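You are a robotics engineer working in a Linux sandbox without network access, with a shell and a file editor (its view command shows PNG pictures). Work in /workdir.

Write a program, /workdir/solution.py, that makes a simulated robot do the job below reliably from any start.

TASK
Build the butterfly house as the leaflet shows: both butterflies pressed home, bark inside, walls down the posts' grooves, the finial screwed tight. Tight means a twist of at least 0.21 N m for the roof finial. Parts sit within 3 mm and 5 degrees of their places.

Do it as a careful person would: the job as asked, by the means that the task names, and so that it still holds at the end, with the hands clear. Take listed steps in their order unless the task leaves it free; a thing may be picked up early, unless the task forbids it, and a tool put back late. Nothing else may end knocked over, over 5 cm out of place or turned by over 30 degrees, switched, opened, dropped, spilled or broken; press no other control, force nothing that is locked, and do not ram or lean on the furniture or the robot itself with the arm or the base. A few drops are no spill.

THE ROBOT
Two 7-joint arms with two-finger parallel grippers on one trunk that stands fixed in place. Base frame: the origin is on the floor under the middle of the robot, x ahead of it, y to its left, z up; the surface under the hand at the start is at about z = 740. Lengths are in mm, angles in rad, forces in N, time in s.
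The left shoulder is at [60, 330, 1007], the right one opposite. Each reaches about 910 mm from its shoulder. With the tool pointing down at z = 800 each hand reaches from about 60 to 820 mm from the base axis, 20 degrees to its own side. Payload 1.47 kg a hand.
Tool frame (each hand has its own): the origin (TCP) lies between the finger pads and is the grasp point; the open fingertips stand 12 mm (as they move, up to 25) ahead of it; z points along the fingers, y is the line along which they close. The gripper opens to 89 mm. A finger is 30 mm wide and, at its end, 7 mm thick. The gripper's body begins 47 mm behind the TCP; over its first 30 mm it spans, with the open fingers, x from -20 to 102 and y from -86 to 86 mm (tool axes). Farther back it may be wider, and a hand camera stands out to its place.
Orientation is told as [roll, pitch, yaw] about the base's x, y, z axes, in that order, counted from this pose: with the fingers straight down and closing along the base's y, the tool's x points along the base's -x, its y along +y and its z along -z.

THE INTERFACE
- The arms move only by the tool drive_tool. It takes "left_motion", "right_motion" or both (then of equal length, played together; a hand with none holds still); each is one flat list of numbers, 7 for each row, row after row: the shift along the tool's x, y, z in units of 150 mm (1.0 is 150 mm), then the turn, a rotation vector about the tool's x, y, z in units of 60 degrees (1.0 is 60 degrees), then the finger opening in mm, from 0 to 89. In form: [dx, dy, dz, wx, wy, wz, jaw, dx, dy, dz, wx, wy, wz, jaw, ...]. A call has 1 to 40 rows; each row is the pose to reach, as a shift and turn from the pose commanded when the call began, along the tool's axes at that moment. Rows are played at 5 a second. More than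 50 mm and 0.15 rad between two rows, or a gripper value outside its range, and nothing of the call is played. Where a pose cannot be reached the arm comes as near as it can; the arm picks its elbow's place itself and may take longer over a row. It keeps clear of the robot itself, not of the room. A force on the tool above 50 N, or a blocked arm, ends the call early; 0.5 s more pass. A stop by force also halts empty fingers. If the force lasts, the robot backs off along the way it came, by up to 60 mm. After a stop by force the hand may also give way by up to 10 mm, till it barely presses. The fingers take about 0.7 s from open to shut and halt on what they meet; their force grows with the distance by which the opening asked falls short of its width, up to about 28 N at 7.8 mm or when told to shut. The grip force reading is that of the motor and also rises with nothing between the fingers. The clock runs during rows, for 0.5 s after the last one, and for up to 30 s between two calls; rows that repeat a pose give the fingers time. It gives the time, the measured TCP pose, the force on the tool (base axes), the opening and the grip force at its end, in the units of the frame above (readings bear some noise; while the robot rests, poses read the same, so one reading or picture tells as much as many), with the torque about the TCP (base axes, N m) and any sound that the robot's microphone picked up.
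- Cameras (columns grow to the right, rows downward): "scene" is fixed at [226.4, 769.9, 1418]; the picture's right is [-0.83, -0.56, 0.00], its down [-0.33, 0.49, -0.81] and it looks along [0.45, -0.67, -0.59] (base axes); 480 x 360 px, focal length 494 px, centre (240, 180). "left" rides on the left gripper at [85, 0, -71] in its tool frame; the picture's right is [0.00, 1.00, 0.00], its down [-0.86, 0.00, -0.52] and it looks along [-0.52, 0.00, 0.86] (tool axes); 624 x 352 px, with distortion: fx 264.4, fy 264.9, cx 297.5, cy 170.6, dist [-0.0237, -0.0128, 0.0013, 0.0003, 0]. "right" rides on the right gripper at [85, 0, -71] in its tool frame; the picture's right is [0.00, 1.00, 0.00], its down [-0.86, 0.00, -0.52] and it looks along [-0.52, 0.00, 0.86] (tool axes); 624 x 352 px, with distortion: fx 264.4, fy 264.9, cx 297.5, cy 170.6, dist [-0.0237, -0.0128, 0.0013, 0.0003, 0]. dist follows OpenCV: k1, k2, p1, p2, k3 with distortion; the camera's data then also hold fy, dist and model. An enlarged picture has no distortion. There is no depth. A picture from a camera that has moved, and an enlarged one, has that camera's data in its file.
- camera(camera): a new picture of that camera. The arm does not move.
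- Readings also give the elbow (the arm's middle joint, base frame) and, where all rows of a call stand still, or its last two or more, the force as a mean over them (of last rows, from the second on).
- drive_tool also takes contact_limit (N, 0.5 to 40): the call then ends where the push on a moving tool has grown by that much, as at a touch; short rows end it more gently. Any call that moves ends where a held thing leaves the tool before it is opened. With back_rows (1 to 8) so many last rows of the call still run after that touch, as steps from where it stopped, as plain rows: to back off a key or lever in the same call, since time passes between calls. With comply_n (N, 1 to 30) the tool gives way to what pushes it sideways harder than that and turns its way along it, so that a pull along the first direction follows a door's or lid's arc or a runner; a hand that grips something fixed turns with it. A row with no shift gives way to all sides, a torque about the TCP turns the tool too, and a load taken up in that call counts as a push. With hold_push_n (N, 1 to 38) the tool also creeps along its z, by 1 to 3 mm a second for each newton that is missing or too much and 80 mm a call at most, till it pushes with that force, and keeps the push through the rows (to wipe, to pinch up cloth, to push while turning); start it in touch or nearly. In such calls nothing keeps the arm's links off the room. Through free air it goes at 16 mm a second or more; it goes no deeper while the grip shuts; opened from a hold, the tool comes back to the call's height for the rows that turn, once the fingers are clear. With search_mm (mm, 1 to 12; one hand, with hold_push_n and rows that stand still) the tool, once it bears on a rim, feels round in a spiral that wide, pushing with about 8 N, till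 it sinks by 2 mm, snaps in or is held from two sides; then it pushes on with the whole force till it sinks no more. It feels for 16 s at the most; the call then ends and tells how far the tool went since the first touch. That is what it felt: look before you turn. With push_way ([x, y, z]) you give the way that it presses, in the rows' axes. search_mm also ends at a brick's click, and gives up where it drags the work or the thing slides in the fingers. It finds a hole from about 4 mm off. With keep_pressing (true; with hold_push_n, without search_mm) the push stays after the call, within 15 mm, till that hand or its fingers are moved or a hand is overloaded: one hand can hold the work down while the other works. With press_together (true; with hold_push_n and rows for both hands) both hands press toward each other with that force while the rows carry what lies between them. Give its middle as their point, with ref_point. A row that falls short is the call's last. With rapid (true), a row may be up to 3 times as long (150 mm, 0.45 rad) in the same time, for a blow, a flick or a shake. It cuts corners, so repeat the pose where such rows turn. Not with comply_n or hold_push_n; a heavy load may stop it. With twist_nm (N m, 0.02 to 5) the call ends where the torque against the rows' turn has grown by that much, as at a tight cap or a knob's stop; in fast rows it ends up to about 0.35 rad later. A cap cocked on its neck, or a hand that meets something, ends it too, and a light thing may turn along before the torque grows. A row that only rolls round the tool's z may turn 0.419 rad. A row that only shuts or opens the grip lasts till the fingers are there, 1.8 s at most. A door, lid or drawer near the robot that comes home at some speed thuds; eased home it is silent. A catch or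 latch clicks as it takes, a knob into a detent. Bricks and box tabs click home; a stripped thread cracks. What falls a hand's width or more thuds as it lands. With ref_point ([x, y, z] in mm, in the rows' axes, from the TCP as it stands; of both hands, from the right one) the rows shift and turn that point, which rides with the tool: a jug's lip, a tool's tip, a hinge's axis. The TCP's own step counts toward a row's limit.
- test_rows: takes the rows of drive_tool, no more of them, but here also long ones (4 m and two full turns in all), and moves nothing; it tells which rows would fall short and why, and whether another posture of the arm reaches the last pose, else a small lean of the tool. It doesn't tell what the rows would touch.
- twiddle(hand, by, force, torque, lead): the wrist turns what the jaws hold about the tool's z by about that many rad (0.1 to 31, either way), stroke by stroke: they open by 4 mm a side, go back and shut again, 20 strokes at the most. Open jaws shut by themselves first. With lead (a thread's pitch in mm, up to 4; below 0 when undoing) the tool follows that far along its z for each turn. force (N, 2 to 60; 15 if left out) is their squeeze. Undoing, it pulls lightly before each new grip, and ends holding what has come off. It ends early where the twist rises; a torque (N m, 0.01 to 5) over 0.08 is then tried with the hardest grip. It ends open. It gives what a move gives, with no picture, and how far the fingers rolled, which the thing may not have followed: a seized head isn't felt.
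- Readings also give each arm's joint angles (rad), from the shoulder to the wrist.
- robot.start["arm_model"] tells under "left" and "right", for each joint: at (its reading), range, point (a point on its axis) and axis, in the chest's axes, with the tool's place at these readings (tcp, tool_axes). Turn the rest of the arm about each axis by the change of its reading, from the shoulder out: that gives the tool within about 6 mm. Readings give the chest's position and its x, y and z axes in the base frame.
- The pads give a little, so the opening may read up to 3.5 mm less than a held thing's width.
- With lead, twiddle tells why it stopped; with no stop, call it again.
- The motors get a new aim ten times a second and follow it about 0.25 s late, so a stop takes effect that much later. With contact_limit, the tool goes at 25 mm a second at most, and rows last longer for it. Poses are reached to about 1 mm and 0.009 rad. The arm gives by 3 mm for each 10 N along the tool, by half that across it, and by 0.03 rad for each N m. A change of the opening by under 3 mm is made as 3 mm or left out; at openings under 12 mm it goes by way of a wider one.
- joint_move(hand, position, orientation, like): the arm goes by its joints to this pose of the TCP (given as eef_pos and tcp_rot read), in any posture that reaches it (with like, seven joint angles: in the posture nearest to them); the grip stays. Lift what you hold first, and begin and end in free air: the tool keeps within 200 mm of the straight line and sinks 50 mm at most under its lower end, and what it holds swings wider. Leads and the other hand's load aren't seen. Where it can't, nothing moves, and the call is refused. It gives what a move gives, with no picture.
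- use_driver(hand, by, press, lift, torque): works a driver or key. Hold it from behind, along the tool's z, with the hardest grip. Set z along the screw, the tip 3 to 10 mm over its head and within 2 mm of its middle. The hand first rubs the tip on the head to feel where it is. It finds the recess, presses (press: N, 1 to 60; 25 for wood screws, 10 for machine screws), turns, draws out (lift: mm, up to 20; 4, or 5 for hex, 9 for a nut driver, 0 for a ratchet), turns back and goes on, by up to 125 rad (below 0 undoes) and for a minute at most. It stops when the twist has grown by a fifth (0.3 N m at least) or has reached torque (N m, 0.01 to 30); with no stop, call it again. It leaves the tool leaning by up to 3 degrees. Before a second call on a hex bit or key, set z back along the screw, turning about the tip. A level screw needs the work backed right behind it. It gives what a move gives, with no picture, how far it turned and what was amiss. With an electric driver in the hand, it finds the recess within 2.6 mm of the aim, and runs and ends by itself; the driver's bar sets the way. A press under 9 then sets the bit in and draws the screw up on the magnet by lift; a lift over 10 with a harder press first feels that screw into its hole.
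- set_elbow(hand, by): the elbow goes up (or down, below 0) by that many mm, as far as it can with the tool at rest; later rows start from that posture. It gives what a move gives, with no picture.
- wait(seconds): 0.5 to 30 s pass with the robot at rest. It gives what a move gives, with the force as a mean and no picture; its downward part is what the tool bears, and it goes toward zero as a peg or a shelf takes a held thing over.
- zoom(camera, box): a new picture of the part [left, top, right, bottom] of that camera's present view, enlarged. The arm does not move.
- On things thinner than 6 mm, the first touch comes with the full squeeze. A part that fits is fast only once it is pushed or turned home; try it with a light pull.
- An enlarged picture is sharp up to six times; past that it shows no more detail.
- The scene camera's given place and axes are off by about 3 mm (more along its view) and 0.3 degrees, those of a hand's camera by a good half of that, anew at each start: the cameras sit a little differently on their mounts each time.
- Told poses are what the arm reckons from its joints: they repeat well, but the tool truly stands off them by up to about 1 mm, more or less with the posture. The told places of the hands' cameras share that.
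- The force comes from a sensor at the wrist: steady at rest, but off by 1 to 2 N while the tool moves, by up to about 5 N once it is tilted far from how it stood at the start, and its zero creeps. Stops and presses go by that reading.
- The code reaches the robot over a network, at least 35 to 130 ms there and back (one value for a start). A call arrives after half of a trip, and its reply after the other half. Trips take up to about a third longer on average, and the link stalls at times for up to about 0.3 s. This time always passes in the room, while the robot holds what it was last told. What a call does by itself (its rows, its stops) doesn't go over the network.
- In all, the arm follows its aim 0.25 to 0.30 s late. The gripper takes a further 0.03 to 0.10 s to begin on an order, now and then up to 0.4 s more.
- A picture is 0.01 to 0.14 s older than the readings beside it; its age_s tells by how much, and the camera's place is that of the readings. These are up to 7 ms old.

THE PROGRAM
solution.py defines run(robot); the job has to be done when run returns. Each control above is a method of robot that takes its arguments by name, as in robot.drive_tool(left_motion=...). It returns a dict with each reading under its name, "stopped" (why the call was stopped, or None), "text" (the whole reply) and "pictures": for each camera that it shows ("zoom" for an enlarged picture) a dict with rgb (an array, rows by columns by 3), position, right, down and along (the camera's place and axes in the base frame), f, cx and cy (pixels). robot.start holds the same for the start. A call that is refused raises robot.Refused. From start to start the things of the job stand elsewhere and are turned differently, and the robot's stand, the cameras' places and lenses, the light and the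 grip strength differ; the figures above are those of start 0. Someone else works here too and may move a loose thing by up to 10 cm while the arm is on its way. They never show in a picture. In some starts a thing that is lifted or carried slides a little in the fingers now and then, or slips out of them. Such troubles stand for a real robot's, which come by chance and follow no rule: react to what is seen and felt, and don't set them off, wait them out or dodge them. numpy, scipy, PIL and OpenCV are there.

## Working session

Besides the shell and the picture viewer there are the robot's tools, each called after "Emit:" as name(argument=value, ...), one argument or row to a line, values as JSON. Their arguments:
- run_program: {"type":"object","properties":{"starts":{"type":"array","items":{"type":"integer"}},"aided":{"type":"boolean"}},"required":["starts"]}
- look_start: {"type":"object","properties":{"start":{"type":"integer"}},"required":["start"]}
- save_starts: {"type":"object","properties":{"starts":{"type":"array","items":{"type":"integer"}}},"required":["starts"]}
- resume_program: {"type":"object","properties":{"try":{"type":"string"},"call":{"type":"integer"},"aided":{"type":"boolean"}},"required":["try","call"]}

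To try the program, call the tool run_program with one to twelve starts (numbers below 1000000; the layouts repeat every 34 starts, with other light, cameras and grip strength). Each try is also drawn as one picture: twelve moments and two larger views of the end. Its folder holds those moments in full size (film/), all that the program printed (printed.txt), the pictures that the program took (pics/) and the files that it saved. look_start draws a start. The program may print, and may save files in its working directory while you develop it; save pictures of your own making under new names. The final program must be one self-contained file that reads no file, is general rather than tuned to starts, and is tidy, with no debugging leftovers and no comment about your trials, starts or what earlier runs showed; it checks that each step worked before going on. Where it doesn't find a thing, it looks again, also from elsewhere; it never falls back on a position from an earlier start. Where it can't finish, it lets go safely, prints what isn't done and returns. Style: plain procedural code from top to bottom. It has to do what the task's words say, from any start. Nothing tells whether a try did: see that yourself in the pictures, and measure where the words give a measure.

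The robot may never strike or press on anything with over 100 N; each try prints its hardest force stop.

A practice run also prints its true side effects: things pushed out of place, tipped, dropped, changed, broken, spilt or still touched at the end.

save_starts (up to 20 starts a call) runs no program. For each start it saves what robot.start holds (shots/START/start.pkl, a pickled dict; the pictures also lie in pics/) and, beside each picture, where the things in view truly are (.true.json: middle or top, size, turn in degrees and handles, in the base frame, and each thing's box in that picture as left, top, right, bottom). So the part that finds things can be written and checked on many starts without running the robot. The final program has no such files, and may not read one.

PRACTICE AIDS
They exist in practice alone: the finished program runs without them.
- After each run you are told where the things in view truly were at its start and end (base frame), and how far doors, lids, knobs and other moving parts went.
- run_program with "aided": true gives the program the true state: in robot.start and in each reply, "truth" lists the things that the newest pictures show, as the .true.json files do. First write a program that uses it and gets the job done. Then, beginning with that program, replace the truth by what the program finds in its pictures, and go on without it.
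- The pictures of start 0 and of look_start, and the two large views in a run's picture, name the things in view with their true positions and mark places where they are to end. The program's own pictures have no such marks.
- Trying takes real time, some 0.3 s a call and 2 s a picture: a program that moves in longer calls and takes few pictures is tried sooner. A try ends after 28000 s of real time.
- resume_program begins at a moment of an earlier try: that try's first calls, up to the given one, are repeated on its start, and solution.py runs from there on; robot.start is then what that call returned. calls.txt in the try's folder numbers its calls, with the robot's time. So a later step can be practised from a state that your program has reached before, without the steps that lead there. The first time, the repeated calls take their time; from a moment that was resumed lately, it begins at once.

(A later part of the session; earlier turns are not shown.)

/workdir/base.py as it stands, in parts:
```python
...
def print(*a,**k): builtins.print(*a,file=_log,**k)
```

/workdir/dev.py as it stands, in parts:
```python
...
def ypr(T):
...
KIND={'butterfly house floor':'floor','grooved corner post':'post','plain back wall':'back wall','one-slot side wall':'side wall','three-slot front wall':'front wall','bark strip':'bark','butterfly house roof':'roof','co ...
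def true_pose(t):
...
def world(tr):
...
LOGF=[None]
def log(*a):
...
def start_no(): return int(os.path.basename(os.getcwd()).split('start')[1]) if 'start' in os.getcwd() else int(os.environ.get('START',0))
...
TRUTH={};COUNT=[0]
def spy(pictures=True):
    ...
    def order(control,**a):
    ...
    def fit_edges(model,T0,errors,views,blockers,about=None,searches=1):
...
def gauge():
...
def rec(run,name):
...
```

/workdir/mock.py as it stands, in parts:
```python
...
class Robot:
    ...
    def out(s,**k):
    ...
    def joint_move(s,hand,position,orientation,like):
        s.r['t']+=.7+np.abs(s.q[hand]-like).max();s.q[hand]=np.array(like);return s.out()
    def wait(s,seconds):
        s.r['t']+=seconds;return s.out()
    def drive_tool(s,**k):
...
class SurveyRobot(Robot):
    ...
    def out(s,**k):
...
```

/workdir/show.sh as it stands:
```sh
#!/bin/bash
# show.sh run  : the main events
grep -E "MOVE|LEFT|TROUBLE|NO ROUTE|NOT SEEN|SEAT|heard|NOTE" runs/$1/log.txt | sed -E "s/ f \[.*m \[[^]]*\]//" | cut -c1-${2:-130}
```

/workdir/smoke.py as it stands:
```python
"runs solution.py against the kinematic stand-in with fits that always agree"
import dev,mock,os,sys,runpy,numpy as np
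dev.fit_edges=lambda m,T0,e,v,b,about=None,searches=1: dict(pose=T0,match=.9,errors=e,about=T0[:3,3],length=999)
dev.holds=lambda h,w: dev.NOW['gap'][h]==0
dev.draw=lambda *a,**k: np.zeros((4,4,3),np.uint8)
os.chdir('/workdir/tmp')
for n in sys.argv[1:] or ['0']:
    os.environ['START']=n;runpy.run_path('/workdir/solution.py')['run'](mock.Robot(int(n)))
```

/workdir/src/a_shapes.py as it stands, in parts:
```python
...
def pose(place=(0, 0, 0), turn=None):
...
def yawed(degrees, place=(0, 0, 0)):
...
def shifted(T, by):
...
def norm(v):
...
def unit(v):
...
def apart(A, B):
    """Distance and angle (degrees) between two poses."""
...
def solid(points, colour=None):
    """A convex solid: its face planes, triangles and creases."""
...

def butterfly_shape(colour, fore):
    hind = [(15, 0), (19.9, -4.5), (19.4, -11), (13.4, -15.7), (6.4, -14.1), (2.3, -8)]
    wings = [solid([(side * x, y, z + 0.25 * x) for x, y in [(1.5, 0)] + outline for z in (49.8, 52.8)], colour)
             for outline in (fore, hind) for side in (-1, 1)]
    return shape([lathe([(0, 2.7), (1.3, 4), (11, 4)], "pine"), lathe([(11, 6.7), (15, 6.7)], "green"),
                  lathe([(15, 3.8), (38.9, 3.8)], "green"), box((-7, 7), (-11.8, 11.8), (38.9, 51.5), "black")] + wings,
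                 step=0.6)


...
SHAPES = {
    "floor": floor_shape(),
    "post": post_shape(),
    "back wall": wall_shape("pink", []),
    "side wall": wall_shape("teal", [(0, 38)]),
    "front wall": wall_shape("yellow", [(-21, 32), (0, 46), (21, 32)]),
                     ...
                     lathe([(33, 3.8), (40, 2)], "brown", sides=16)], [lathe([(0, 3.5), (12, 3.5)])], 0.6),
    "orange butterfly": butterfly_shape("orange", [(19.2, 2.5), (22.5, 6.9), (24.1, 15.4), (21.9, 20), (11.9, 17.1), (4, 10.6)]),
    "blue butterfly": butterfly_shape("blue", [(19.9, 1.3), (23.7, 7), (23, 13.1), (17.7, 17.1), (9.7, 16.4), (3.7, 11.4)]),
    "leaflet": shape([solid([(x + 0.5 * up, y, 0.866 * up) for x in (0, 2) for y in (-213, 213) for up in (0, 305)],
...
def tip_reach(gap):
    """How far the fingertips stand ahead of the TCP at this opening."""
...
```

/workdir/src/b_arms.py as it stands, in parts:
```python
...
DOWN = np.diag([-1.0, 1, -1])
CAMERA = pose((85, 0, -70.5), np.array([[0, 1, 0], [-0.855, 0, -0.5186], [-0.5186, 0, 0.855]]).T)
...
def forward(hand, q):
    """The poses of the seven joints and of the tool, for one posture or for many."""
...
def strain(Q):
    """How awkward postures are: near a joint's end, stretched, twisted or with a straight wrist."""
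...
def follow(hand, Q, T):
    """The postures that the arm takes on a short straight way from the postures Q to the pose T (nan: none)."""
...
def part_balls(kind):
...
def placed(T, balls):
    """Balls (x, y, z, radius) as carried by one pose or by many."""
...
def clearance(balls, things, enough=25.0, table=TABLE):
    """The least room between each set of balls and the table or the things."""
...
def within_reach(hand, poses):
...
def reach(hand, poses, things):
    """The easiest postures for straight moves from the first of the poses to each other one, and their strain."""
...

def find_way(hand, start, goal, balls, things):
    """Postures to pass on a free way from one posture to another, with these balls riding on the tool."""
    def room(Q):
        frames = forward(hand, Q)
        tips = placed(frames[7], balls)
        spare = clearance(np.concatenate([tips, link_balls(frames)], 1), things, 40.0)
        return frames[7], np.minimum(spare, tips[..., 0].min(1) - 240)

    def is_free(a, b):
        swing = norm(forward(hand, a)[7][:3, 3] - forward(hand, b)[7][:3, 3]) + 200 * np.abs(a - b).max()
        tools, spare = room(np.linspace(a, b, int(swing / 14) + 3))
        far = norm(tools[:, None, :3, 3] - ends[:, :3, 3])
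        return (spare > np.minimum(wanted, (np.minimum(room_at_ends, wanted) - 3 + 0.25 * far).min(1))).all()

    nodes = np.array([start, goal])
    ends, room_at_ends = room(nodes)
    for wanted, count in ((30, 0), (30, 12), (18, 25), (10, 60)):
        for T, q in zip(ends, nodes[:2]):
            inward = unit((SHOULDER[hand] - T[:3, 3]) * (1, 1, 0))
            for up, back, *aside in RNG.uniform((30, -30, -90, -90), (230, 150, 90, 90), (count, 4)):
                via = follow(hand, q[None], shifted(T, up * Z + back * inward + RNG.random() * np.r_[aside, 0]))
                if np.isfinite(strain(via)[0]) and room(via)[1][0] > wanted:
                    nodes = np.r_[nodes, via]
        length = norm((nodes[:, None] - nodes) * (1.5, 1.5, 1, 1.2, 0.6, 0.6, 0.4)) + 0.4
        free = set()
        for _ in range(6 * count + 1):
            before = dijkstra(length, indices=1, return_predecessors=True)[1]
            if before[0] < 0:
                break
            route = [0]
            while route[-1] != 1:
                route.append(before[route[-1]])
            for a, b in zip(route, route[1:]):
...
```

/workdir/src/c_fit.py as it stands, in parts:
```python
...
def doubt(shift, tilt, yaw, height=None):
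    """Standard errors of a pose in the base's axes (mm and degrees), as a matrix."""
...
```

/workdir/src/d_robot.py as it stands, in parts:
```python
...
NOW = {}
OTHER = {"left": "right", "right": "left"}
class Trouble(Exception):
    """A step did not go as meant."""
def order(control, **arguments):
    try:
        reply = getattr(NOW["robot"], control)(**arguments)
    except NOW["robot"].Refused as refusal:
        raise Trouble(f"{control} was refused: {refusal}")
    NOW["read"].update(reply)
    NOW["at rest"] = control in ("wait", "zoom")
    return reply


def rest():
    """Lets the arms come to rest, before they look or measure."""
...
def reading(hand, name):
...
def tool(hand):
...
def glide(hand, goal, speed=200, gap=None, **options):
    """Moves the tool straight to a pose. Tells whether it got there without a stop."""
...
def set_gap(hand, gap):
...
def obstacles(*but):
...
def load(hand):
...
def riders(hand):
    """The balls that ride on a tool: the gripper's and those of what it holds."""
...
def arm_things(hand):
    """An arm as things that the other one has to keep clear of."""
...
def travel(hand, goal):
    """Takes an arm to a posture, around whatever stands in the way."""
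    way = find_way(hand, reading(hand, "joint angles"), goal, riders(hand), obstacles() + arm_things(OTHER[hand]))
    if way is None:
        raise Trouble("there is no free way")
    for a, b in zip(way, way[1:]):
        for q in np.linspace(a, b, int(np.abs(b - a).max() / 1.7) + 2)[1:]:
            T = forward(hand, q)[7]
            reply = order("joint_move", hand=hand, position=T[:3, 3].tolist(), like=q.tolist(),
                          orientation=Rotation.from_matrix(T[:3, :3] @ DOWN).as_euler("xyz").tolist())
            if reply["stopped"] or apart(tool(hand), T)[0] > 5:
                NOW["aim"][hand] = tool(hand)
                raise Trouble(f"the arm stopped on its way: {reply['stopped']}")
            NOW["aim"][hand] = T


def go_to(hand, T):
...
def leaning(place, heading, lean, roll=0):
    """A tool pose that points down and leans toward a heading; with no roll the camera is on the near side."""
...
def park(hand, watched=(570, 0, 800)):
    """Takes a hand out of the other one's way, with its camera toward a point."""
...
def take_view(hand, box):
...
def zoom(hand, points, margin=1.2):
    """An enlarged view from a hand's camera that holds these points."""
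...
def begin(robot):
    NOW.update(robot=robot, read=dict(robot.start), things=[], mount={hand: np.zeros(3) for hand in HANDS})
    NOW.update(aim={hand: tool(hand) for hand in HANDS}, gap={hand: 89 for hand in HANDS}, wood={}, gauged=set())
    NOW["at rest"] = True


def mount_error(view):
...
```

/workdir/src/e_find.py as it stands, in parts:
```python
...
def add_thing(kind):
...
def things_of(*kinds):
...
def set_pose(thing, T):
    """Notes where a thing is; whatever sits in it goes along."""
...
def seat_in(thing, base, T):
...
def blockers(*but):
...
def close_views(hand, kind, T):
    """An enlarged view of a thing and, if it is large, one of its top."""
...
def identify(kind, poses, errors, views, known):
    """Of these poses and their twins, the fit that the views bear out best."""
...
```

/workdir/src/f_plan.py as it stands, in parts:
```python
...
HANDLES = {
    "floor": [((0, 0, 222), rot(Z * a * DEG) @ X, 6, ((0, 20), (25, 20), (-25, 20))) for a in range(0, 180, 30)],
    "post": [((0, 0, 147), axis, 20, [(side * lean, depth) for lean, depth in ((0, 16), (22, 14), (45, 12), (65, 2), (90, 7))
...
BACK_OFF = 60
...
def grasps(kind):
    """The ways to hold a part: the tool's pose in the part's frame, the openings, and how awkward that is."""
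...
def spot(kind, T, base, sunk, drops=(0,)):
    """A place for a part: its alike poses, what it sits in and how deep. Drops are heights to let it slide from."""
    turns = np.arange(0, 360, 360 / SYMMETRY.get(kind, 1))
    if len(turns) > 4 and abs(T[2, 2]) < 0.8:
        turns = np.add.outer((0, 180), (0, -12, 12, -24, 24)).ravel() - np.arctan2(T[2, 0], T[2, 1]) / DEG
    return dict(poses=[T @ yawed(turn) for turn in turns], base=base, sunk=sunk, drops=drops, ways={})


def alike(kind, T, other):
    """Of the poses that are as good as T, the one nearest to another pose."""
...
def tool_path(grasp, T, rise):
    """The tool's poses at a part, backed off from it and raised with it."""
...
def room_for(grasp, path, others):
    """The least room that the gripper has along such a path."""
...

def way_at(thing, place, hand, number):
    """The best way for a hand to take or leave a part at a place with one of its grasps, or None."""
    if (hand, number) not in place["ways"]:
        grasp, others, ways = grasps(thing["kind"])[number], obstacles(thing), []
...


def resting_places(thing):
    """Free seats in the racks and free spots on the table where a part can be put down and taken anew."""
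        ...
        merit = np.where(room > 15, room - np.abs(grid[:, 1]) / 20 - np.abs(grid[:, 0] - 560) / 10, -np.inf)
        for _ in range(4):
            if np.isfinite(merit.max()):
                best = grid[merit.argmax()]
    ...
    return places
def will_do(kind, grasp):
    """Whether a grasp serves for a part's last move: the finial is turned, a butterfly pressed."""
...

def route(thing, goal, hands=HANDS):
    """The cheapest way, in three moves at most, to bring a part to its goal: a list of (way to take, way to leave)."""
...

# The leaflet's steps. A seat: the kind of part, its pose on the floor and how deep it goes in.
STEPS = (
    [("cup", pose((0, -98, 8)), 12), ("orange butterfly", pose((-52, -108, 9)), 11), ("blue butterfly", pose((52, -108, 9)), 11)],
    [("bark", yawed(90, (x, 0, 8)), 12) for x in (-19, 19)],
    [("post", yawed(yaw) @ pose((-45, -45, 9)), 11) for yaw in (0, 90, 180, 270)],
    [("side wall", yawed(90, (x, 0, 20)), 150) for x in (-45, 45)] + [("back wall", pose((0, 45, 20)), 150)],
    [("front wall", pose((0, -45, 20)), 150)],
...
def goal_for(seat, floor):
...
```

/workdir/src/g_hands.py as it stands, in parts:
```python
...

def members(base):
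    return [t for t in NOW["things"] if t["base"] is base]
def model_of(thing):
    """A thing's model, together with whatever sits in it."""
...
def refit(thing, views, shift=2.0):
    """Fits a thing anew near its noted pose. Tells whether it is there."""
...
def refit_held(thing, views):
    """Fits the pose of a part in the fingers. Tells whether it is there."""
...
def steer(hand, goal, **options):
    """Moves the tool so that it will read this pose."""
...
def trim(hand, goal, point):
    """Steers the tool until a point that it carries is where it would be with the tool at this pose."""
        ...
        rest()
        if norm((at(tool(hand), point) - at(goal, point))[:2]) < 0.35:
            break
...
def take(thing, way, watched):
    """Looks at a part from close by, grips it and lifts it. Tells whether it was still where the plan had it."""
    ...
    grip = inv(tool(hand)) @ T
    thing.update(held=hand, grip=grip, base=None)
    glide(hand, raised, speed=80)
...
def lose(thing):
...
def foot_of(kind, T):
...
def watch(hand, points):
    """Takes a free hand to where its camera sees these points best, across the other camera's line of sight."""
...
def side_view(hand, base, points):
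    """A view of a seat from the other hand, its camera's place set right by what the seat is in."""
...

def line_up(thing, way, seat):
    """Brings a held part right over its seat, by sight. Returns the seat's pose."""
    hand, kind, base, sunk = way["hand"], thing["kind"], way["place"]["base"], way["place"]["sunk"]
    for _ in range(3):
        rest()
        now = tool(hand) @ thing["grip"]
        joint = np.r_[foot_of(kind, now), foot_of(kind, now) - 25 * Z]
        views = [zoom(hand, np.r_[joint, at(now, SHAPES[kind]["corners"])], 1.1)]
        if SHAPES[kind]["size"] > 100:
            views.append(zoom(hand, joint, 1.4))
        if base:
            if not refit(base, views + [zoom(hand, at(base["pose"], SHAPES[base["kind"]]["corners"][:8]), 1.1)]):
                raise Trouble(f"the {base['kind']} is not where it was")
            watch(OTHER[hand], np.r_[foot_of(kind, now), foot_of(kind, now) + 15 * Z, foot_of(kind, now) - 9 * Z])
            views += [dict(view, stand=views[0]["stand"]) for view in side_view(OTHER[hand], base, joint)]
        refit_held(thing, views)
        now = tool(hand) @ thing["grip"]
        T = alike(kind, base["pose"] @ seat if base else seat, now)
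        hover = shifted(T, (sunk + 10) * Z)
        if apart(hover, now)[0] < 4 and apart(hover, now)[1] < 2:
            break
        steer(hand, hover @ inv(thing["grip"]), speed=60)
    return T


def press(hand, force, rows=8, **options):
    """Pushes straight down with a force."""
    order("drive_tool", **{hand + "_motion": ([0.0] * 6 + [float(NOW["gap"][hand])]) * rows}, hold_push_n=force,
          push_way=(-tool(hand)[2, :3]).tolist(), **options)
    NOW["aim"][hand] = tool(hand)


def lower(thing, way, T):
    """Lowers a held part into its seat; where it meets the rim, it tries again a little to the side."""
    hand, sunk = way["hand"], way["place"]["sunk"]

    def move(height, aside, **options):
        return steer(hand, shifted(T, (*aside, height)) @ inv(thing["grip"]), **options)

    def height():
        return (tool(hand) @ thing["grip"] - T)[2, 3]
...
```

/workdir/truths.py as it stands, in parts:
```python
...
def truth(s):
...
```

```bash
cd /workdir; cp -r src tmp/src_bak1; python3 - <<'E'
import re
def sub(f,a,b):
    s=open(f).read();assert s.count(a)==1,(f,a,s.count(a));open(f,'w').write(s.replace(a,b))
f='src/a_shapes.py'
sub(f,'''def butterfly_shape(colour, fore):
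    hind = [(15, 0), (19.9, -4.5), (19.4, -11), (13.4, -15.7), (6.4, -14.1), (2.3, -8)]
    wings = [solid([(side * x, y, z + 0.25 * x) for x, y in [(1.5, 0)] + outline for z in (49.8, 52.8)], colour)
             for outline in (fore, hind) for side in (-1, 1)]
''','''def butterfly_shape(colour, notch, fore, hind):
    wings = [solid([(side * x, y, z + 0.25 * x) for x, y in [(1.5, 0), notch] + outline for z in (49.8, 52.8)], colour)
             for outline in (fore, hind) for side in (-1, 1)]
''')
sub(f,'''butterfly_shape("orange", [(19.2, 2.5), (22.5, 6.9), (24.1, 15.4), (21.9, 20), (11.9, 17.1), (4, 10.6)]),''',
'''butterfly_shape("orange", (17.5, 0.7),
                                        [(22.8, 7.5), (24.7, 16), (21.9, 20.1), (13, 18.1), (4.3, 10.6)],
                                        [(19.9, -5), (18.5, -12.7), (12, -17.8), (5.9, -14.5), (2.2, -8)]),''')
sub(f,'''butterfly_shape("blue", [(19.9, 1.3), (23.7, 7), (23, 13.1), (17.7, 17.1), (9.7, 16.4), (3.7, 11.4)]),''',
'''butterfly_shape("blue", (15.2, 0.1),
                                      [(20, 1.5), (23.9, 7), (23, 13.3), (17.7, 17.2), (9.7, 16.4), (3.9, 11.4)],
                                      [(19.9, -4.5), (19.4, -11), (13.4, -15.7), (6.4, -14.1), (2.3, -8)]),''')
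E
cat > t12.py <<'E'
from dev import *
for run,name in (('015_start3','0050_refit_orange'),('015_start0','0047_refit_orange'),('015_start3','0085_refit_blue'),('015_start3','0121_refit_blue'),('015_start3','0045_refit_or'),('015_start3','0013_refit_or'),('015_start3','0101_refit_held'),('015_start3','0031_refit_held')):
    r=rec(run,name);f=fit_edges(SHAPES[r['kind']],r['T0'],doubt(2,1.5,5,1.2),r['views'],r['known'],searches=2);print(name,'%.2f -> %.2f'%(r['fit']['match'],f['match']),ypr(f['pose']).round(1))
E
python3 t12.py
```

```text
0050_refit_orange 0.48 -> 0.81 [ 509.3 -239.9  750.3  -88.7    0.1   -0.3]
0047_refit_orange 0.45 -> 0.82 [ 510.6 -174.2  750.9 -134.8    0.     0.1]
0085_refit_blue 0.69 -> 0.82 [ 510.1 -174.3  750.1  -89.3   -0.3    0.1]
0121_refit_blue 0.73 -> 0.84 [640.8 165.8 750.   84.1  -0.3   0. ]
0045_refit_or 0.67 -> 0.82 [ 511.4 -239.9  749.8  -88.8    0.1   -0.4]
0013_refit_or 0.70 -> 0.79 [ 621.2 -207.1  745.6  -30.5   -0.1   79.5]
0101_refit_held 0.66 -> 0.75 [641.1 165.3 769.9  84.1  -0.4   0.3]
0031_refit_held 0.65 -> 0.73 [ 510.1 -238.8  769.1  -90.1    0.3   -0. ]
```

```bash
cd /workdir; python3 - <<'E'
def sub(f,a,b):
    s=open(f).read();assert s.count(a)==1,(f,a,s.count(a));open(f,'w').write(s.replace(a,b))
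f='src/f_plan.py'
s=open(f).read()
i=s.index('def way_at(');j=s.index('def resting_places(')
s=s[:i]+'''def way_at(thing, place, hand, grasp):
    """The best way for a hand to take or leave a part at a place with a grasp, or None."""
    others, ways = obstacles(thing), []
    for T in place["poses"]:
        if (T @ grasp["tool"])[2, 2] > 0.2:
            continue
        for drop in place["drops"]:
            path = tool_path(grasp, shifted(T, drop * Z), place["sunk"] + 20 - drop)
            if not within_reach(hand, path):
                break
            room = room_for(grasp, path, others)
            if room > 0:
                arm = reach(hand, path, others)
                if arm:
                    ways.append(dict(hand=hand, grasp=grasp, pose=T, drop=drop, postures=arm[0], place=place,
                                     cost=arm[1] + grasp["cost"] / 2 + 2 / (room + 1) + drop / 20))
                break
    return cheapest(ways)


def cheapest(ways):
    return min(filter(None, ways), key=lambda way: way["cost"], default=None)


'''+s[j:]
i=s.index('def route(');j=s.index('# The leaflet')
s=s[:i]+'''def route(thing, goal, most=3):
    """The cheapest way, in so many moves at most, to bring a part to its goal: a list of (way to take, way to leave)."""
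    kind = thing["kind"]
    places = [spot(kind, thing["pose"], thing["base"], 15), goal]
    holds = list(itertools.product(HANDS, range(len(grasps(kind)))))

    @functools.cache
    def way(place, hold):
        return way_at(thing, places[place], hold[0], grasps(kind)[hold[1]])

    def cost(chain):
        return sum(link["cost"] for link in chain)

    def extended(wanted):
        longer = {}
        for place in range(2, len(places)):
            arrivals = [chain + [way(place, hold)] for hold, chain in chains.items() if way(place, hold)]
            for hold in wanted if arrivals else ():
                if way(place, hold):
                    chain = min(arrivals, key=cost) + [way(place, hold)]
                    longer[hold] = min(longer.get(hold, chain), chain, key=cost)
        return longer

    last = [hold for hold in holds if will_do(kind, grasps(kind)[hold[1]]) and way(1, hold)]
    ends = chains = {hold: [way(0, hold)] for hold in holds if last and way(0, hold)}
    if most > 1 and chains and not any(hold in chains for hold in last):
        places += resting_places(thing)
        ends = extended(last)
        if most > 2 and not ends:
            chains = extended([hold for hold in holds if hold not in chains and hold not in last])
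            ends = extended(last)
    chain = min((ends[hold] + [way(1, hold)] for hold in last if hold in ends), key=cost, default=[])
    return list(zip(chain[::2], chain[1::2]))


'''+s[j:]
s=s.replace('drops=drops, ways={})','drops=drops)')
s=s.replace('((0, 20), (25, 20), (-25, 20))) for a in range(0, 180, 30)]','((0, 20), (20, 20), (-20, 20))) for a in (60, 90, 120)]')
s=s.replace('(-52, -108, 9)','(-52, -108, 9.5)').replace('((52, -108, 9)','((52, -108, 9.5)')
open(f,'w').write(s)

f='src/b_arms.py'
sub(f,'def find_way(hand, start, goal, balls, things):\n    """Postures to pass on a free way from one posture to another, with these balls riding on the tool."""',
 'def find_way(hand, start, goal, balls, things, loaded):\n    """Postures to pass on a free way to a goal, with these balls riding on the tool. A load goes low over the bench."""')
sub(f,'np.minimum(spare, tips[..., 0].min(1) - 240)','np.minimum(spare, frames[7][:, 0, 3] - 420 if loaded else tips[..., 0].min(1) - 240)')
sub(f,'for wanted, count in ((30, 0), (30, 12), (18, 25), (10, 60)):','for wanted, count in ((25, 0), (25, 20), (16, 30), (9, 60), (5, 100)):')
sub(f,'RNG.uniform((30, -30, -90, -90), (230, 150, 90, 90), (count, 4))','RNG.uniform((10, -40, -120, -120), (230, 130, 120, 120), (count, 4))')
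sub(f,'''        length = norm((nodes[:, None] - nodes) * (1.5, 1.5, 1, 1.2, 0.6, 0.6, 0.4)) + 0.4
''','''        height = (forward(hand, nodes)[7][:, 2, 3] - ends[:, 2, 3].max()).clip(0) / 200 * loaded
        length = norm((nodes[:, None] - nodes) * (1.5, 1.5, 1, 1.2, 0.6, 0.6, 0.4)) + 0.4 + height + height[:, None]
''')
f='src/d_robot.py'
sub(f,'''    way = find_way(hand, reading(hand, "joint angles"), goal, riders(hand), obstacles() + arm_things(OTHER[hand]))
''','''    things = obstacles() + arm_things(OTHER[hand])
    way = find_way(hand, reading(hand, "joint angles"), goal, riders(hand), things, load(hand) is not None)
''')
sub(f,'''    NOW["read"].update(reply)
''','''    NOW["read"].update(reply)
    NOW["heard"] += str(reply.get("heard", ""))
''')
sub(f,'''    NOW["at rest"] = True

''','''    NOW.update({"at rest": True, "heard": ""})

''')

f='src/g_hands.py'
s=open(f).read()
i=s.index('def line_up(')
s=s[:i]+'''def line_up(thing, way, seat):
    """Brings a held part right over its seat, by sight. Returns the seat's pose."""
    hand, kind, base, sunk = way["hand"], thing["kind"], way["place"]["base"], way["place"]["sunk"]
    for _ in range(3):
        rest()
        now = tool(hand) @ thing["grip"]
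        joint = np.r_[foot_of(kind, now), foot_of(kind, now) - 25 * Z]
        views = [zoom(hand, np.r_[joint, at(now, SHAPES[kind]["corners"])], 1.1)]
        if base:
            if SHAPES[kind]["size"] > 100:
                views.append(zoom(hand, joint, 1.4))
            if kind not in PEEKS:
                check_base(base, views + [zoom(hand, at(base["pose"], SHAPES[base["kind"]]["corners"][:8]), 1.1)])
            watch(OTHER[hand], np.r_[foot_of(kind, now), foot_of(kind, now) + 15 * Z, foot_of(kind, now) - 9 * Z])
            views += [dict(view, stand=views[0]["stand"]) for view in side_view(OTHER[hand], base, joint)]
        if not refit_held(thing, views):
            raise Trouble(f"the {kind} does not sit in the fingers as it should")
        now = tool(hand) @ thing["grip"]
        T = alike(kind, base["pose"] @ seat if base else seat, now)
        path = tool_path(held_grasp(thing), shifted(T, way["drop"] * Z), sunk + 20 - way["drop"])
        if apart(shifted(T, (sunk + 20) * Z), now)[0] > 40 or room_for(held_grasp(thing), path, obstacles()) < -1.5:
            raise Trouble(f"the {kind} has to be brought to its place anew")
        hover = shifted(T, (sunk + 10) * Z)
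        if apart(hover, now)[0] < 4 and apart(hover, now)[1] < 2:
            break
        steer(hand, hover @ inv(thing["grip"]), speed=60)
    return T


def press(hand, force, rows=8, **options):
    """Pushes straight down with a force."""
    order("drive_tool", **{hand + "_motion": ([0.0] * 6 + [float(NOW["gap"][hand])]) * rows}, hold_push_n=force,
          push_way=(-tool(hand)[2, :3]).tolist(), **options)
    NOW["aim"][hand] = tool(hand)


def lower(thing, way, T):
    """Lowers a held part into its seat; where it meets the rim, it tries again a little to the side."""
    hand, sunk, drop = way["hand"], way["place"]["sunk"], way["drop"]

    def move(height, aside, **options):
        return steer(hand, shifted(T, (*aside, height)) @ inv(thing["grip"]), **options)

    def offset():
        return (tool(hand) @ thing["grip"] - T)[:3, 3]

    if not sunk:
        move(-6, (0, 0), speed=12, contact_limit=3)
        return offset()[2] < 5
    sight = unit((T[:3, 3] - at(tool(hand), CAMERA[:3, 3]))[:2])
    for along, across in ((0, 0), (1.2, 0), (-1.2, 0), (0.5, 1.2), (-0.5, -1.2), (2.4, 0), (-2.4, 0)):
        aside = along * sight + across * sight[::-1] * (-1, 1)
        trim(hand, shifted(T, (*aside, sunk + 3)) @ inv(thing["grip"]), thing["grip"][:3, 3])
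        move(sunk - 5, aside, speed=5, contact_limit=3)
        if offset()[2] > sunk - 3:
            press(hand, 6, 5)
        if offset()[2] < sunk - 3:
            break
    else:
        return False
    if thing["kind"] == "finial":
        return True
    if offset()[2] > drop + 12:
        move(drop + 6, offset()[:2], contact_limit=5)
    move(drop or -1.5, offset()[:2], speed=8, contact_limit=4)
    for _ in range(3):
        if offset()[2] > drop + 2.5:
            press(hand, 8, 5)
    return offset()[2] < drop + 3


def check_base(base, views):
    if not refit(base, views):
        lose(base)
        raise Trouble(f"the {base['kind']} is not where it was")


def held_grasp(thing):
    return dict(thing["grasp"], tool=inv(thing["grip"]))


def let_go(thing, base, T):
    """Opens the fingers, draws them back and looks where the part has come to rest."""
    hand = thing["held"]
    set_gap(hand, thing["grasp"]["open"])
    seat_in(thing, base, T)
    glide(hand, NOW["aim"][hand] @ pose((0, 0, -BACK_OFF - 25 * (thing["kind"] in WALLS))), speed=100)
    if not refit(thing, close_views(hand, thing["kind"], T)):
        lose(thing)


def carry(thing, way):
    """Carries a held part to a place and lowers it. Returns its pose there."""
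    hand, base = way["hand"], way["place"]["base"]
    seat = inv(base["pose"]) @ way["pose"] if base else way["pose"]
    hover = shifted(way["pose"], (way["place"]["sunk"] + 20) * Z) @ inv(thing["grip"])
    if base and thing["kind"] in PEEKS:
        arms = [(follow(hand, way["postures"][2:], hover @ pose(peek)), peek) for peek in PEEKS[thing["kind"]]]
        travel(hand, min(arms, key=lambda arm: strain(arm[0])[0])[0][0])
        check_base(base, [zoom(hand, at(base["pose"], corners), 1.2) for corners in (model_of(base)["corners"], ROD_END)])
        steer(hand, shifted(alike(thing["kind"], base["pose"] @ seat, way["pose"]), (way["place"]["sunk"] + 20) * Z)
              @ inv(thing["grip"]), speed=120)
    else:
        travel(hand, follow(hand, way["postures"][2:], hover)[0])
    T = line_up(thing, way, seat)
    if not lower(thing, way, T):
        steer(hand, shifted(T, (way["place"]["sunk"] + 20) * Z) @ inv(thing["grip"]), speed=60)
        raise Trouble(f"the {thing['kind']} would not go in")
    return T


def push_down(thing, top, force):
    """Pushes on a part's top with the shut fingertips. Returns how high that top then stands in the part's frame."""
    finger = dict(tool=pose((0, 0, top + tip_reach(0)), DOWN), width=0, open=0, cost=0)
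    place = dict(poses=[thing["pose"] @ yawed(turn) for turn in range(0, 360, 30)], sunk=0, drops=(0,))
    ways = [way_at(thing, dict(place, poses=[T]), hand, finger) for T in place["poses"] for hand in HANDS]
    way = min(filter(None, ways), default=None,
              key=lambda way: way["cost"] + norm(way["postures"][1] - reading(way["hand"], "joint angles")))
    if way is None:
        raise Trouble(f"no hand can press on the {thing['kind']}")
    hand, there = way["hand"], way["pose"] @ finger["tool"]
    park(OTHER[hand])
    set_gap(hand, 0)
    travel(hand, way["postures"][1])
    steer(hand, shifted(there, 30 * Z))
    steer(hand, shifted(there, -4 * Z), speed=20, contact_limit=3)
    NOW["heard"] = ""
    for part in (0.5, 0.75, 1):
        if "snap" not in NOW["heard"]:
            press(hand, part * force)
    press(hand, 4)
    sunk = (there - tool(hand))[2, 3]
    steer(hand, shifted(there, BACK_OFF * Z), speed=100)
    return top - sunk
'''
s=s.replace('''    thing.update(held=hand, grip=grip, base=None)''','''    thing.update(held=hand, grip=grip, grasp=grasp, base=None)''')
s=s.replace('''def members(base):''','''# Where a hand looks from at the rod, as the part that it holds will hide it; along the tool's axes.
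PEEKS = {"roof": ((0, 140, -10), (0, -140, -10)), "finial": ((0, 0, -30),)}
ROD_END = list(itertools.product((-25, 25), (-25, 25), (205, 250)))


def members(base):''',1)
s=s.replace('''    for _ in range(4):
        steer(hand, goal, speed=40)''','''    for _ in range(3):
        steer(hand, goal, speed=40)''').replace('[:2]) < 0.35','[:2]) < 0.5')
open(f,'w').write(s)
E
cat > t13.py <<'E'
"goal feasibility over floor poses in an empty world"
from dev import *
NOW['things']=[];fl=add_thing('floor')
for yaw in map(int,sys.argv[1:]):
  print('yaw',yaw)
  for x in (480,520,560,600,640):
    row=[]
    for y in (-100,0,100,200):
        NOW['things']=[fl];set_pose(fl,yawed(yaw,(x,y,740)));worst=0;bad='';tot=0
        for step in STEPS:
            for seat in step:
                t=add_thing(seat[0]);g=goal_for(seat,fl);G=[a for a in grasps(seat[0]) if will_do(seat[0],a) and a['lean']<=45]
                w=[cheapest(way_at(t,g,h,a) for a in G) for h in HANDS];b=cheapest(w)
                if b is None: bad+=seat[0][0]
                else: tot+=b['cost']
                seat_in(t,fl,fl['pose']@seat[1])
        row.append('%5.1f%-4s'%(tot,bad))
    print(x,' '.join(row),flush=True)
E
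export OMP_NUM_THREADS=1; (python3 t13.py 0 30 60 90 > tmp/o1 &  python3 t13.py 120 150 -90 -60 > tmp/o2; wait); cat tmp/o1 tmp/o2
```

```text
yaw 0
480  15.0      13.9b     15.0      14.6    
520  13.5b     13.9b     13.7b     14.9    
560  13.4b     14.8b     13.6b     13.4b   
600  13.9b     15.4b     14.0b     13.3b   
640  16.2b     15.6bf    16.8b     14.6b   
yaw 30
480  14.7      14.8      14.8      14.5    
520  13.6b     14.7      14.6      14.7    
560  13.4b     13.8b     14.9      14.4    
600  14.1b     16.7b     14.1b     13.2b   
640  16.8b     16.4bpf   16.0bp    14.4b   
yaw 60
480  14.9      14.8      14.7      14.5    
520  14.9      14.8      14.6      15.0    
560  14.7      15.1      14.6      14.5    
600  15.0      18.1      15.8      14.4    
640  15.7bp    18.4pf    18.0b     16.0    
yaw 90
480  14.8      14.9      14.8      14.4    
520  14.5      14.8      14.5      14.5    
560  14.4      15.6      14.4      14.3    
600  15.2      17.3      15.2      14.2    
640  19.2      19.2f     19.2      16.2    
yaw 120
480  14.7      14.8      14.9      14.6    
520  14.6      14.8      14.9      14.6    
560  14.6      15.1      14.7      14.3    
600  15.8      18.1      15.0      13.1b   
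640  18.0o     18.4pf    15.7bp    14.2b   
yaw 150
480  14.8      14.8      14.7      14.5    
520  14.6      14.7      13.6b     15.4    
560  14.9      13.8b     13.4b     15.0b   
600  14.1b     16.7b     14.1b     11.9bb  
640  16.0bp    16.4bpf   16.8b     15.0b   
yaw -90
480  15.1      15.0      15.1      14.9    
520  14.6      14.9      14.6      14.8    
560  14.5      15.7      14.5      14.3    
600  14.8      16.2      14.8      14.1    
640  17.2      16.4f     17.2      15.5    
yaw -60
480  14.9      14.9      15.1      15.0    
520  14.6      14.8      15.0      14.9    
560  14.4      14.9      14.8      14.4    
600  15.0      17.7      14.9      13.2b   
640  17.6      17.7pf    15.4bp    13.8b   
```

```bash
cd /workdir; cat > src/h_build.py <<'E'


# ---------------------------------------------------------------- the job

TIGHT = 0.3


def sits(thing, seat, floor):
    """Whether a part is in this seat of the floor."""
    if thing["base"] is not floor or thing["kind"] != seat[0]:
        return False
    distance, angle = apart(alike(seat[0], seat[1], thing["seat"]), thing["seat"])
    return distance < 3 and angle < 4


def open_seats(step, floor):
    return [seat for seat in step if not any(t["done"] and sits(t, seat, floor) for t in NOW["things"])]


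def next_route(seats, floor, most=3):
    """The part to move next, its seat and its route. Parts that can go straight to a seat come first."""
    for moves in (1, most):
        for seat in seats:
            routes = [(thing, seat, route(thing, goal_for(seat, floor), moves))
                      for thing in things_of(seat[0]) if not thing["done"] and thing["pose"] is not None]
            routes = [r for r in routes if r[2]]
            if routes:
                return min(routes, key=lambda r: sum(way["cost"] for move in r[2] for way in move))
    return None


def rehearse(floor, T):
    """How many seats could not be filled with the floor at this pose."""
    saved, missed = [dict(t) for t in NOW["things"]], 0
    set_pose(floor, T)
    for step in STEPS:
        while found := next_route(open_seats(step, floor), floor):
            seat_in(found[0], floor, T @ found[1][1])
            found[0]["done"] = True
        missed += len(open_seats(step, floor))
    for thing, state in zip(NOW["things"], saved):
        thing.update(state)
    return missed


def floor_spots(floor):
    """Free spots for the floor, those first at which both hands can work well."""
    outline = part_balls("floor")[part_balls("floor")[:, 2] > 15]
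    spots = []
    for x, y, yaw in itertools.product(range(490, 620, 15), range(-200, 201, 20), range(-180, 180, 15)):
        T = yawed(yaw, (x, y, TABLE))
        if at(T, SHAPES["floor"]["corners"])[:, 0].min() > 410:
            spots.append((abs(x - 530) / 30 + abs(abs(yaw) - 90) / 20 + apart(T, floor["pose"])[0] / 150, T))
    room = clearance(placed(np.array([T for cost, T in spots]), outline[::3]), obstacles(floor), 70.0, -np.inf)
    ranked = sorted(((cost + 60 / r, T) for (cost, T), r in zip(spots, room) if r > 12), key=lambda spot: spot[0])
    while ranked:
        best = ranked[0][1]
        yield best
        ranked = [spot for spot in ranked if apart(spot[1], best)[0] > 45 or apart(spot[1], best)[1] > 25]


def site_floor(floor):
    """Lays the floor where the hands can reach all of the house."""
    best = (rehearse(floor, floor["pose"]) + 0.5 * (floor["pose"][0, 3] > 595), None)
    for T in itertools.islice(floor_spots(floor), 12):
        if best[0] == 0:
            break
        moves = route(floor, spot("floor", T, None, 0), 1)
        if moves:
            best = min(best, (rehearse(floor, T), moves[0]), key=lambda option: option[0])
    if best[1] is None:
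        return True
    pick, drop = best[1]
    if take(floor, pick, drop["pose"][:3, 3]):
        let_go(floor, None, carry(floor, drop))
        return floor["pose"] is not None and apart(floor["pose"], drop["pose"])[0] < 15
    return False


def screw_on(thing, T):
    """Turns the finial down the rod until it is tight."""
    hand = thing["held"]
    press(hand, 3, 5)
    for _ in range(4):
        reply = order("twiddle", hand=hand, by=31, force=15, torque=TIGHT, lead=1.0)
        log("TWIDDLE", reply["text"][:600])
        NOW["aim"][hand] = tool(hand)
        if reply["stopped"]:
            break
    return True


def make_move(seats, floor):
    """Takes one part one move nearer to its seat."""
    found = next_route(seats, floor)
    if found is None:
        raise Trouble("no part can be brought to its seat")
    thing, seat, ((pick, drop), *later) = found
    kind = thing["kind"]
    if not take(thing, pick, drop["pose"][:3, 3] + drop["place"]["sunk"] * Z):
        return
    T = carry(thing, drop)
    firm = later or kind != "finial" or screw_on(thing, T)
    let_go(thing, drop["place"]["base"], T)
    if not later and thing["pose"] is not None:
        if kind in BUTTERFLIES:
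            top = push_down(thing, 55, 38)
            log("PUSHED", top, NOW["heard"])
            firm = "snap" in NOW["heard"]
        thing["done"] = bool(firm) and sits(thing, seat, floor)


def set_down(thing):
    """Puts a held part down wherever it can rest."""
    hand = thing["held"]
    thing["pose"] = tool(hand) @ thing["grip"]
    way = cheapest(way_at(thing, place, hand, held_grasp(thing)) for place in resting_places(thing))
    if way is None:
        raise Trouble(f"there is no place for the {thing['kind']}")
    let_go(thing, way["place"]["base"], carry(thing, way))


def recover():
    """Gets the hands free and every thing's pose known again."""
    for hand in HANDS:
        thing = load(hand)
        if thing and not holds(hand, thing["grasp"]["width"]):
            lose(thing)
    look_for_lost()
    for hand in HANDS:
        if load(hand):
            set_down(load(hand))


def attempt(action, *arguments):
    try:
        recover()
        return action(*arguments)
    except Trouble as trouble:
        print(f"{trouble}; trying again")
        return False


def build():
    """Works through the leaflet. Returns the seats that are left open."""
    floor = things_of("floor")[0]
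    for _ in range(4):
        if attempt(site_floor, floor):
            break
    for number, step in enumerate(STEPS):
        for _ in range(4 * len(step) + 6):
            if open_seats(step, floor):
                attempt(make_move, open_seats(step, floor), floor)
        if open_seats(step, floor):
            return [seat for later in STEPS[number:] for seat in open_seats(later, floor)]
    return []
E
cat >> dev.py <<'E'
def narrate():
    "log the main events"
    g=globals()
    def wrap(name,before=None,after=None):
        f=g[name]
        def w(*a,**k):
            if before: log(*before(*a))
            try: r=f(*a,**k)
            except Trouble as e:
                if name in('make_move','site_floor','recover'): log('TROUBLE',e)
                raise
            if after: log(*after(r,*a))
            return r
        g[name]=w
    for n in('make_move','site_floor','recover'): wrap(n)
    wrap('take',lambda t,w,x:('MOVE',t['kind'],w['hand'],w['grasp']['lean'],w['grasp']['width'],ypr(t['pose']).round()),lambda r,*a:('took',) if r else('NOTE not taken',))
    wrap('lower',None,lambda r,t,w,T:('LEFT',r,((tool(w['hand'])@t['grip'])-T)[:3,3].round(1),w['place']['base'] and w['place']['base']['kind'],'drop',w['drop']))
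    wrap('let_go',None,lambda r,t,b,T:('SEAT',ypr(t['seat'] if b else t['pose']).round(1)) if t['pose'] is not None else('NOT SEEN',))
    wrap('rehearse',None,lambda r,f,T:('NOTE rehearse',ypr(T).round(),r))
    wrap('lose',lambda t:('NOTE lost',t['kind']))
def truth_finder():
    "stand-in for the survey: poses from the aid"
    g=globals()
    def look_for_lost():
        lost=[t for t in NOW['things'] if t['pose'] is None and t['base'] is None and not t['held']]
        if not lost: return True
        if not hasattr(NOW['robot'],'camera'): raise SystemExit('lost')
        hands=[h for h in HANDS if not load(h)]
        for h in sorted(HANDS,key=lambda h:SIDE[h]*tool(h)[1,3]):
            if h in hands: set_gap(h,89);go_to(h,leaning((575,SIDE[h]*230,1150),0,28,180))
            else: park(h)
        vs=[take_view(h,(45,0,555,288)) for h in hands];order('camera',camera='scene')
        for t in lost:
            c=[x for x in TRUTH['now'] if KIND.get(x['name'])==t['kind'] and all(norm(at(o['pose'],SHAPES[o['kind']]['middle'])-x['centre'])>12 for o in things_of(t['kind']) if o['pose'] is not None)]
            log('NOTE truth',[{k:v for k,v in x.items() if k in('name','centre','yaw','tilt','size')} for x in c])
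            if c:
                T=true_pose(c[0])[1];h=min(hands,key=lambda h:norm(tool(h)[:3,3]-T[:3,3]))
                f=identify(t['kind'],[T@yawed(a) for a in((0,90,180,270) if c[0]['tilt']>30 else(0,))],doubt(3,8,8,3),close_views(h,t['kind'],T),blockers(t));log('NOTE found',f['match'],ypr(f['pose']).round());set_pose(t,f['pose'])
        return True
    g['look_for_lost']=look_for_lost
E
cat > solution.py <<'E'
import sys; sys.path.insert(0,'/workdir')
import dev
from truths import truth
def run(robot):
    D=dev;D.begin(robot);D.spy();D.narrate();D.truth_finder();D.world(truth(D.start_no()%34));D.gauge()
    for h in D.HANDS: D.NOW['wood'][h]=D.np.array([190.,165,120])
    D.log('NOTE left open',[s[0] for s in D.build()])
    for h in D.HANDS: D.park(h)
E
sed -i 's/MOVE|LEFT/MOVE|PUSHED|TWIDDLE|LEFT/' show.sh
cat >> smoke.py <<'E'
E
python3 - <<'E'
s=open('/workdir/mock.py').read()
s=s.replace("    def wait(s,seconds):","    def twiddle(s,**k): return s.out(stopped='tight',text='')\n    def wait(s,seconds):")
s=s.replace("        return s.out()\n    def zoom(s,camera,box):\n        T=","        return s.out(**(dict(heard='snap') if k.get('hold_push_n',0)>15 else {}))\n    def zoom(s,camera,box):\n        T=")
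open('/workdir/mock.py','w').write(s)
s=open('/workdir/smoke.py').read()
s=s.replace("os.environ['START']=n;","os.environ['START']=n;dev.LOGF[0]=open(f'smoke{n}.txt','w');")
open('/workdir/smoke.py','w').write(s)
E
export OMP_NUM_THREADS=1; time (python3 smoke.py 0 & python3 smoke.py 3; wait); grep -E "MOVE|TROUBLE|NOTE" tmp/smoke0.txt | cut -c1-120; grep -E "TROUBLE|NOTE" tmp/smoke3.txt | cut -c1-120
```

```text
   1.4 NOTE rehearse [540.  76. 740. 115.   0.   0.] 0
   1.4 MOVE cup left 0 30 [ 440. -141.  740.  152.    0.    0.]
  23.5 MOVE orange butterfly right 60 47.5 [ 652. -365.  745. -104.    0.   80.]
  41.4 MOVE orange butterfly left 20 33.5 [ 510. -174.  749. -135.    0.    0.]
  68.3 MOVE blue butterfly right 40 47.5 [ 523. -384.  745. -152.    0.   80.]
  88.6 MOVE blue butterfly left 0 33.5 [ 510. -174.  749.  -90.    0.    0.]
 115.9 MOVE bark right 35 40 [ 510. -115.  748.    0.    0.    0.]
 136.6 MOVE bark right 0 40 [510. -65. 748.   0.   0.   0.]
 152.7 MOVE bark left 35 40 [ 510. -116.  748.    0.    0.    0.]
 172.0 MOVE post left 0 20 [ 538.  321.  748. -176.    0.    0.]
 190.9 MOVE post left 0 20 [534. 371. 748.  94.   0.   0.]
 208.1 MOVE post left 0 20 [531. 421. 748.  94.   0.   0.]
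 223.3 MOVE post left 0 20 [ 541.  271.  748. -176.    0.    0.]
 239.9 MOVE side wall left 0 80 [ 735.  429.  746. -112.    0.    0.]
 256.1 MOVE side wall left 20 80 [ 790.  295.  746. -112.    0.    0.]
 271.2 MOVE back wall left 20 80 [ 828.  392.  746. -112.    0.    0.]
 288.4 MOVE front wall left 0 80 [ 697.  332.  746. -112.    0.    0.]
 303.6 MOVE roof right 20 32 [ 773. -149.  740.  -22.    0.    0.]
 320.7 MOVE finial right 45 28.6 [ 455.  -64.  755. -103.    0.   92.]
 336.7 MOVE finial right 0 28.6 [ 560. -390.  740.  150.    0.    0.]
 350.7 NOTE left open []
   1.4 NOTE rehearse [528. 125. 740.  84.   0.   0.] 0
 338.1 NOTE left open []
real	0m35.740s
user	1m0.882s
sys	0m0.531s
```

```bash
cd /workdir; python3 -c "
from dev import *
from truths import truth
for s in range(34):
    world(truth(s));print(s,ypr(things_of('floor')[0]['pose'])[[0,1,3]].round().astype(int),end='; ')
"; export OMP_NUM_THREADS=1; time (python3 smoke.py 1 & python3 smoke.py 2; wait); grep -E "TROUBLE|NOTE|floor" tmp/smoke1.txt tmp/smoke2.txt | grep -v -E "FIT|LEFT" | cut -c1-120
```

```text
0 [540  76 115]; 1 [639  60  90]; 2 [ 736 -139  177]; 3 [528 125  84]; 4 [632  51  83]; 5 [685  61 -90]; 6 [689 -81  90]; 7 [ 737   64 -173]; 8 [703   0 -88]; 9 [664  40 -83]; 10 [532  34 122]; 11 [ 690   39 -177]; 12 [606 -46 -92]; 13 [530  62  91]; 14 [653 -24 160]; 15 [ 543  -13 -178]; 16 [526  56 101]; 17 [668 139  61]; 18 [583 127  85]; 19 [659 165  95]; 20 [685  50 -90]; 21 [ 709   89 -106]; 22 [ 721  -70 -162]; 23 [628 154  80]; 24 [666  74 -90]; 25 [641  91 -90]; 26 [650  63  89]; 27 [630 -34  69]; 28 [690   0 -90]; 29 [631  23 -80]; 30 [725   9 -85]; 31 [ 678    9 -101]; 32 [718  64 -89]; 33 [ 721  115 -117]; no part can be brought to its seat; trying again
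no part can be brought to its seat; trying again
no part can be brought to its seat; trying again
no part can be brought to its seat; trying again
no part can be brought to its seat; trying again
no part can be brought to its seat; trying again
no part can be brought to its seat; trying again
no part can be brought to its seat; trying again
no part can be brought to its seat; trying again
no part can be brought to its seat; trying again
tmp/smoke1.txt:   1.4 NOTE rehearse [639.  60. 740.  90.   0.   0.] 2
tmp/smoke1.txt:   1.4 NOTE rehearse [610. 120. 740.  60.   0.   0.] 1
tmp/smoke1.txt:   1.4 NOTE rehearse [610.  20. 740. 135.   0.   0.] 3
tmp/smoke1.txt:   1.4 MOVE floor left 0 6 [639.  60. 740.  90.   0.   0.]
tmp/smoke1.txt: 303.7 TROUBLE no part can be brought to its seat
tmp/smoke1.txt: 303.7 TROUBLE no part can be brought to its seat
tmp/smoke1.txt: 303.7 TROUBLE no part can be brought to its seat
tmp/smoke1.txt: 303.7 TROUBLE no part can be brought to its seat
tmp/smoke1.txt: 303.7 TROUBLE no part can be brought to its seat
tmp/smoke1.txt: 303.7 TROUBLE no part can be brought to its seat
tmp/smoke1.txt: 303.7 TROUBLE no part can be brought to its seat
tmp/smoke1.txt: 303.7 TROUBLE no part can be brought to its seat
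tmp/smoke1.txt: 303.7 TROUBLE no part can be brought to its seat
tmp/smoke1.txt: 303.7 TROUBLE no part can be brought to its seat
tmp/smoke1.txt: 303.7 NOTE left open ['finial']
tmp/smoke2.txt:   1.4 NOTE rehearse [ 736. -139.  740.  177.    0.    0.] 5
tmp/smoke2.txt:   1.4 NOTE rehearse [550.   0. 740. -90.   0.   0.] 0
tmp/smoke2.txt:   1.4 MOVE floor right 20 6 [ 736. -139.  740.  177.    0.    0.]
tmp/smoke2.txt: 354.2 NOTE left open []
real	0m41.390s
user	1m16.378s
sys	0m0.388s
```

```bash
cd /workdir; python3 lay.py
```

```text
(no output)
```

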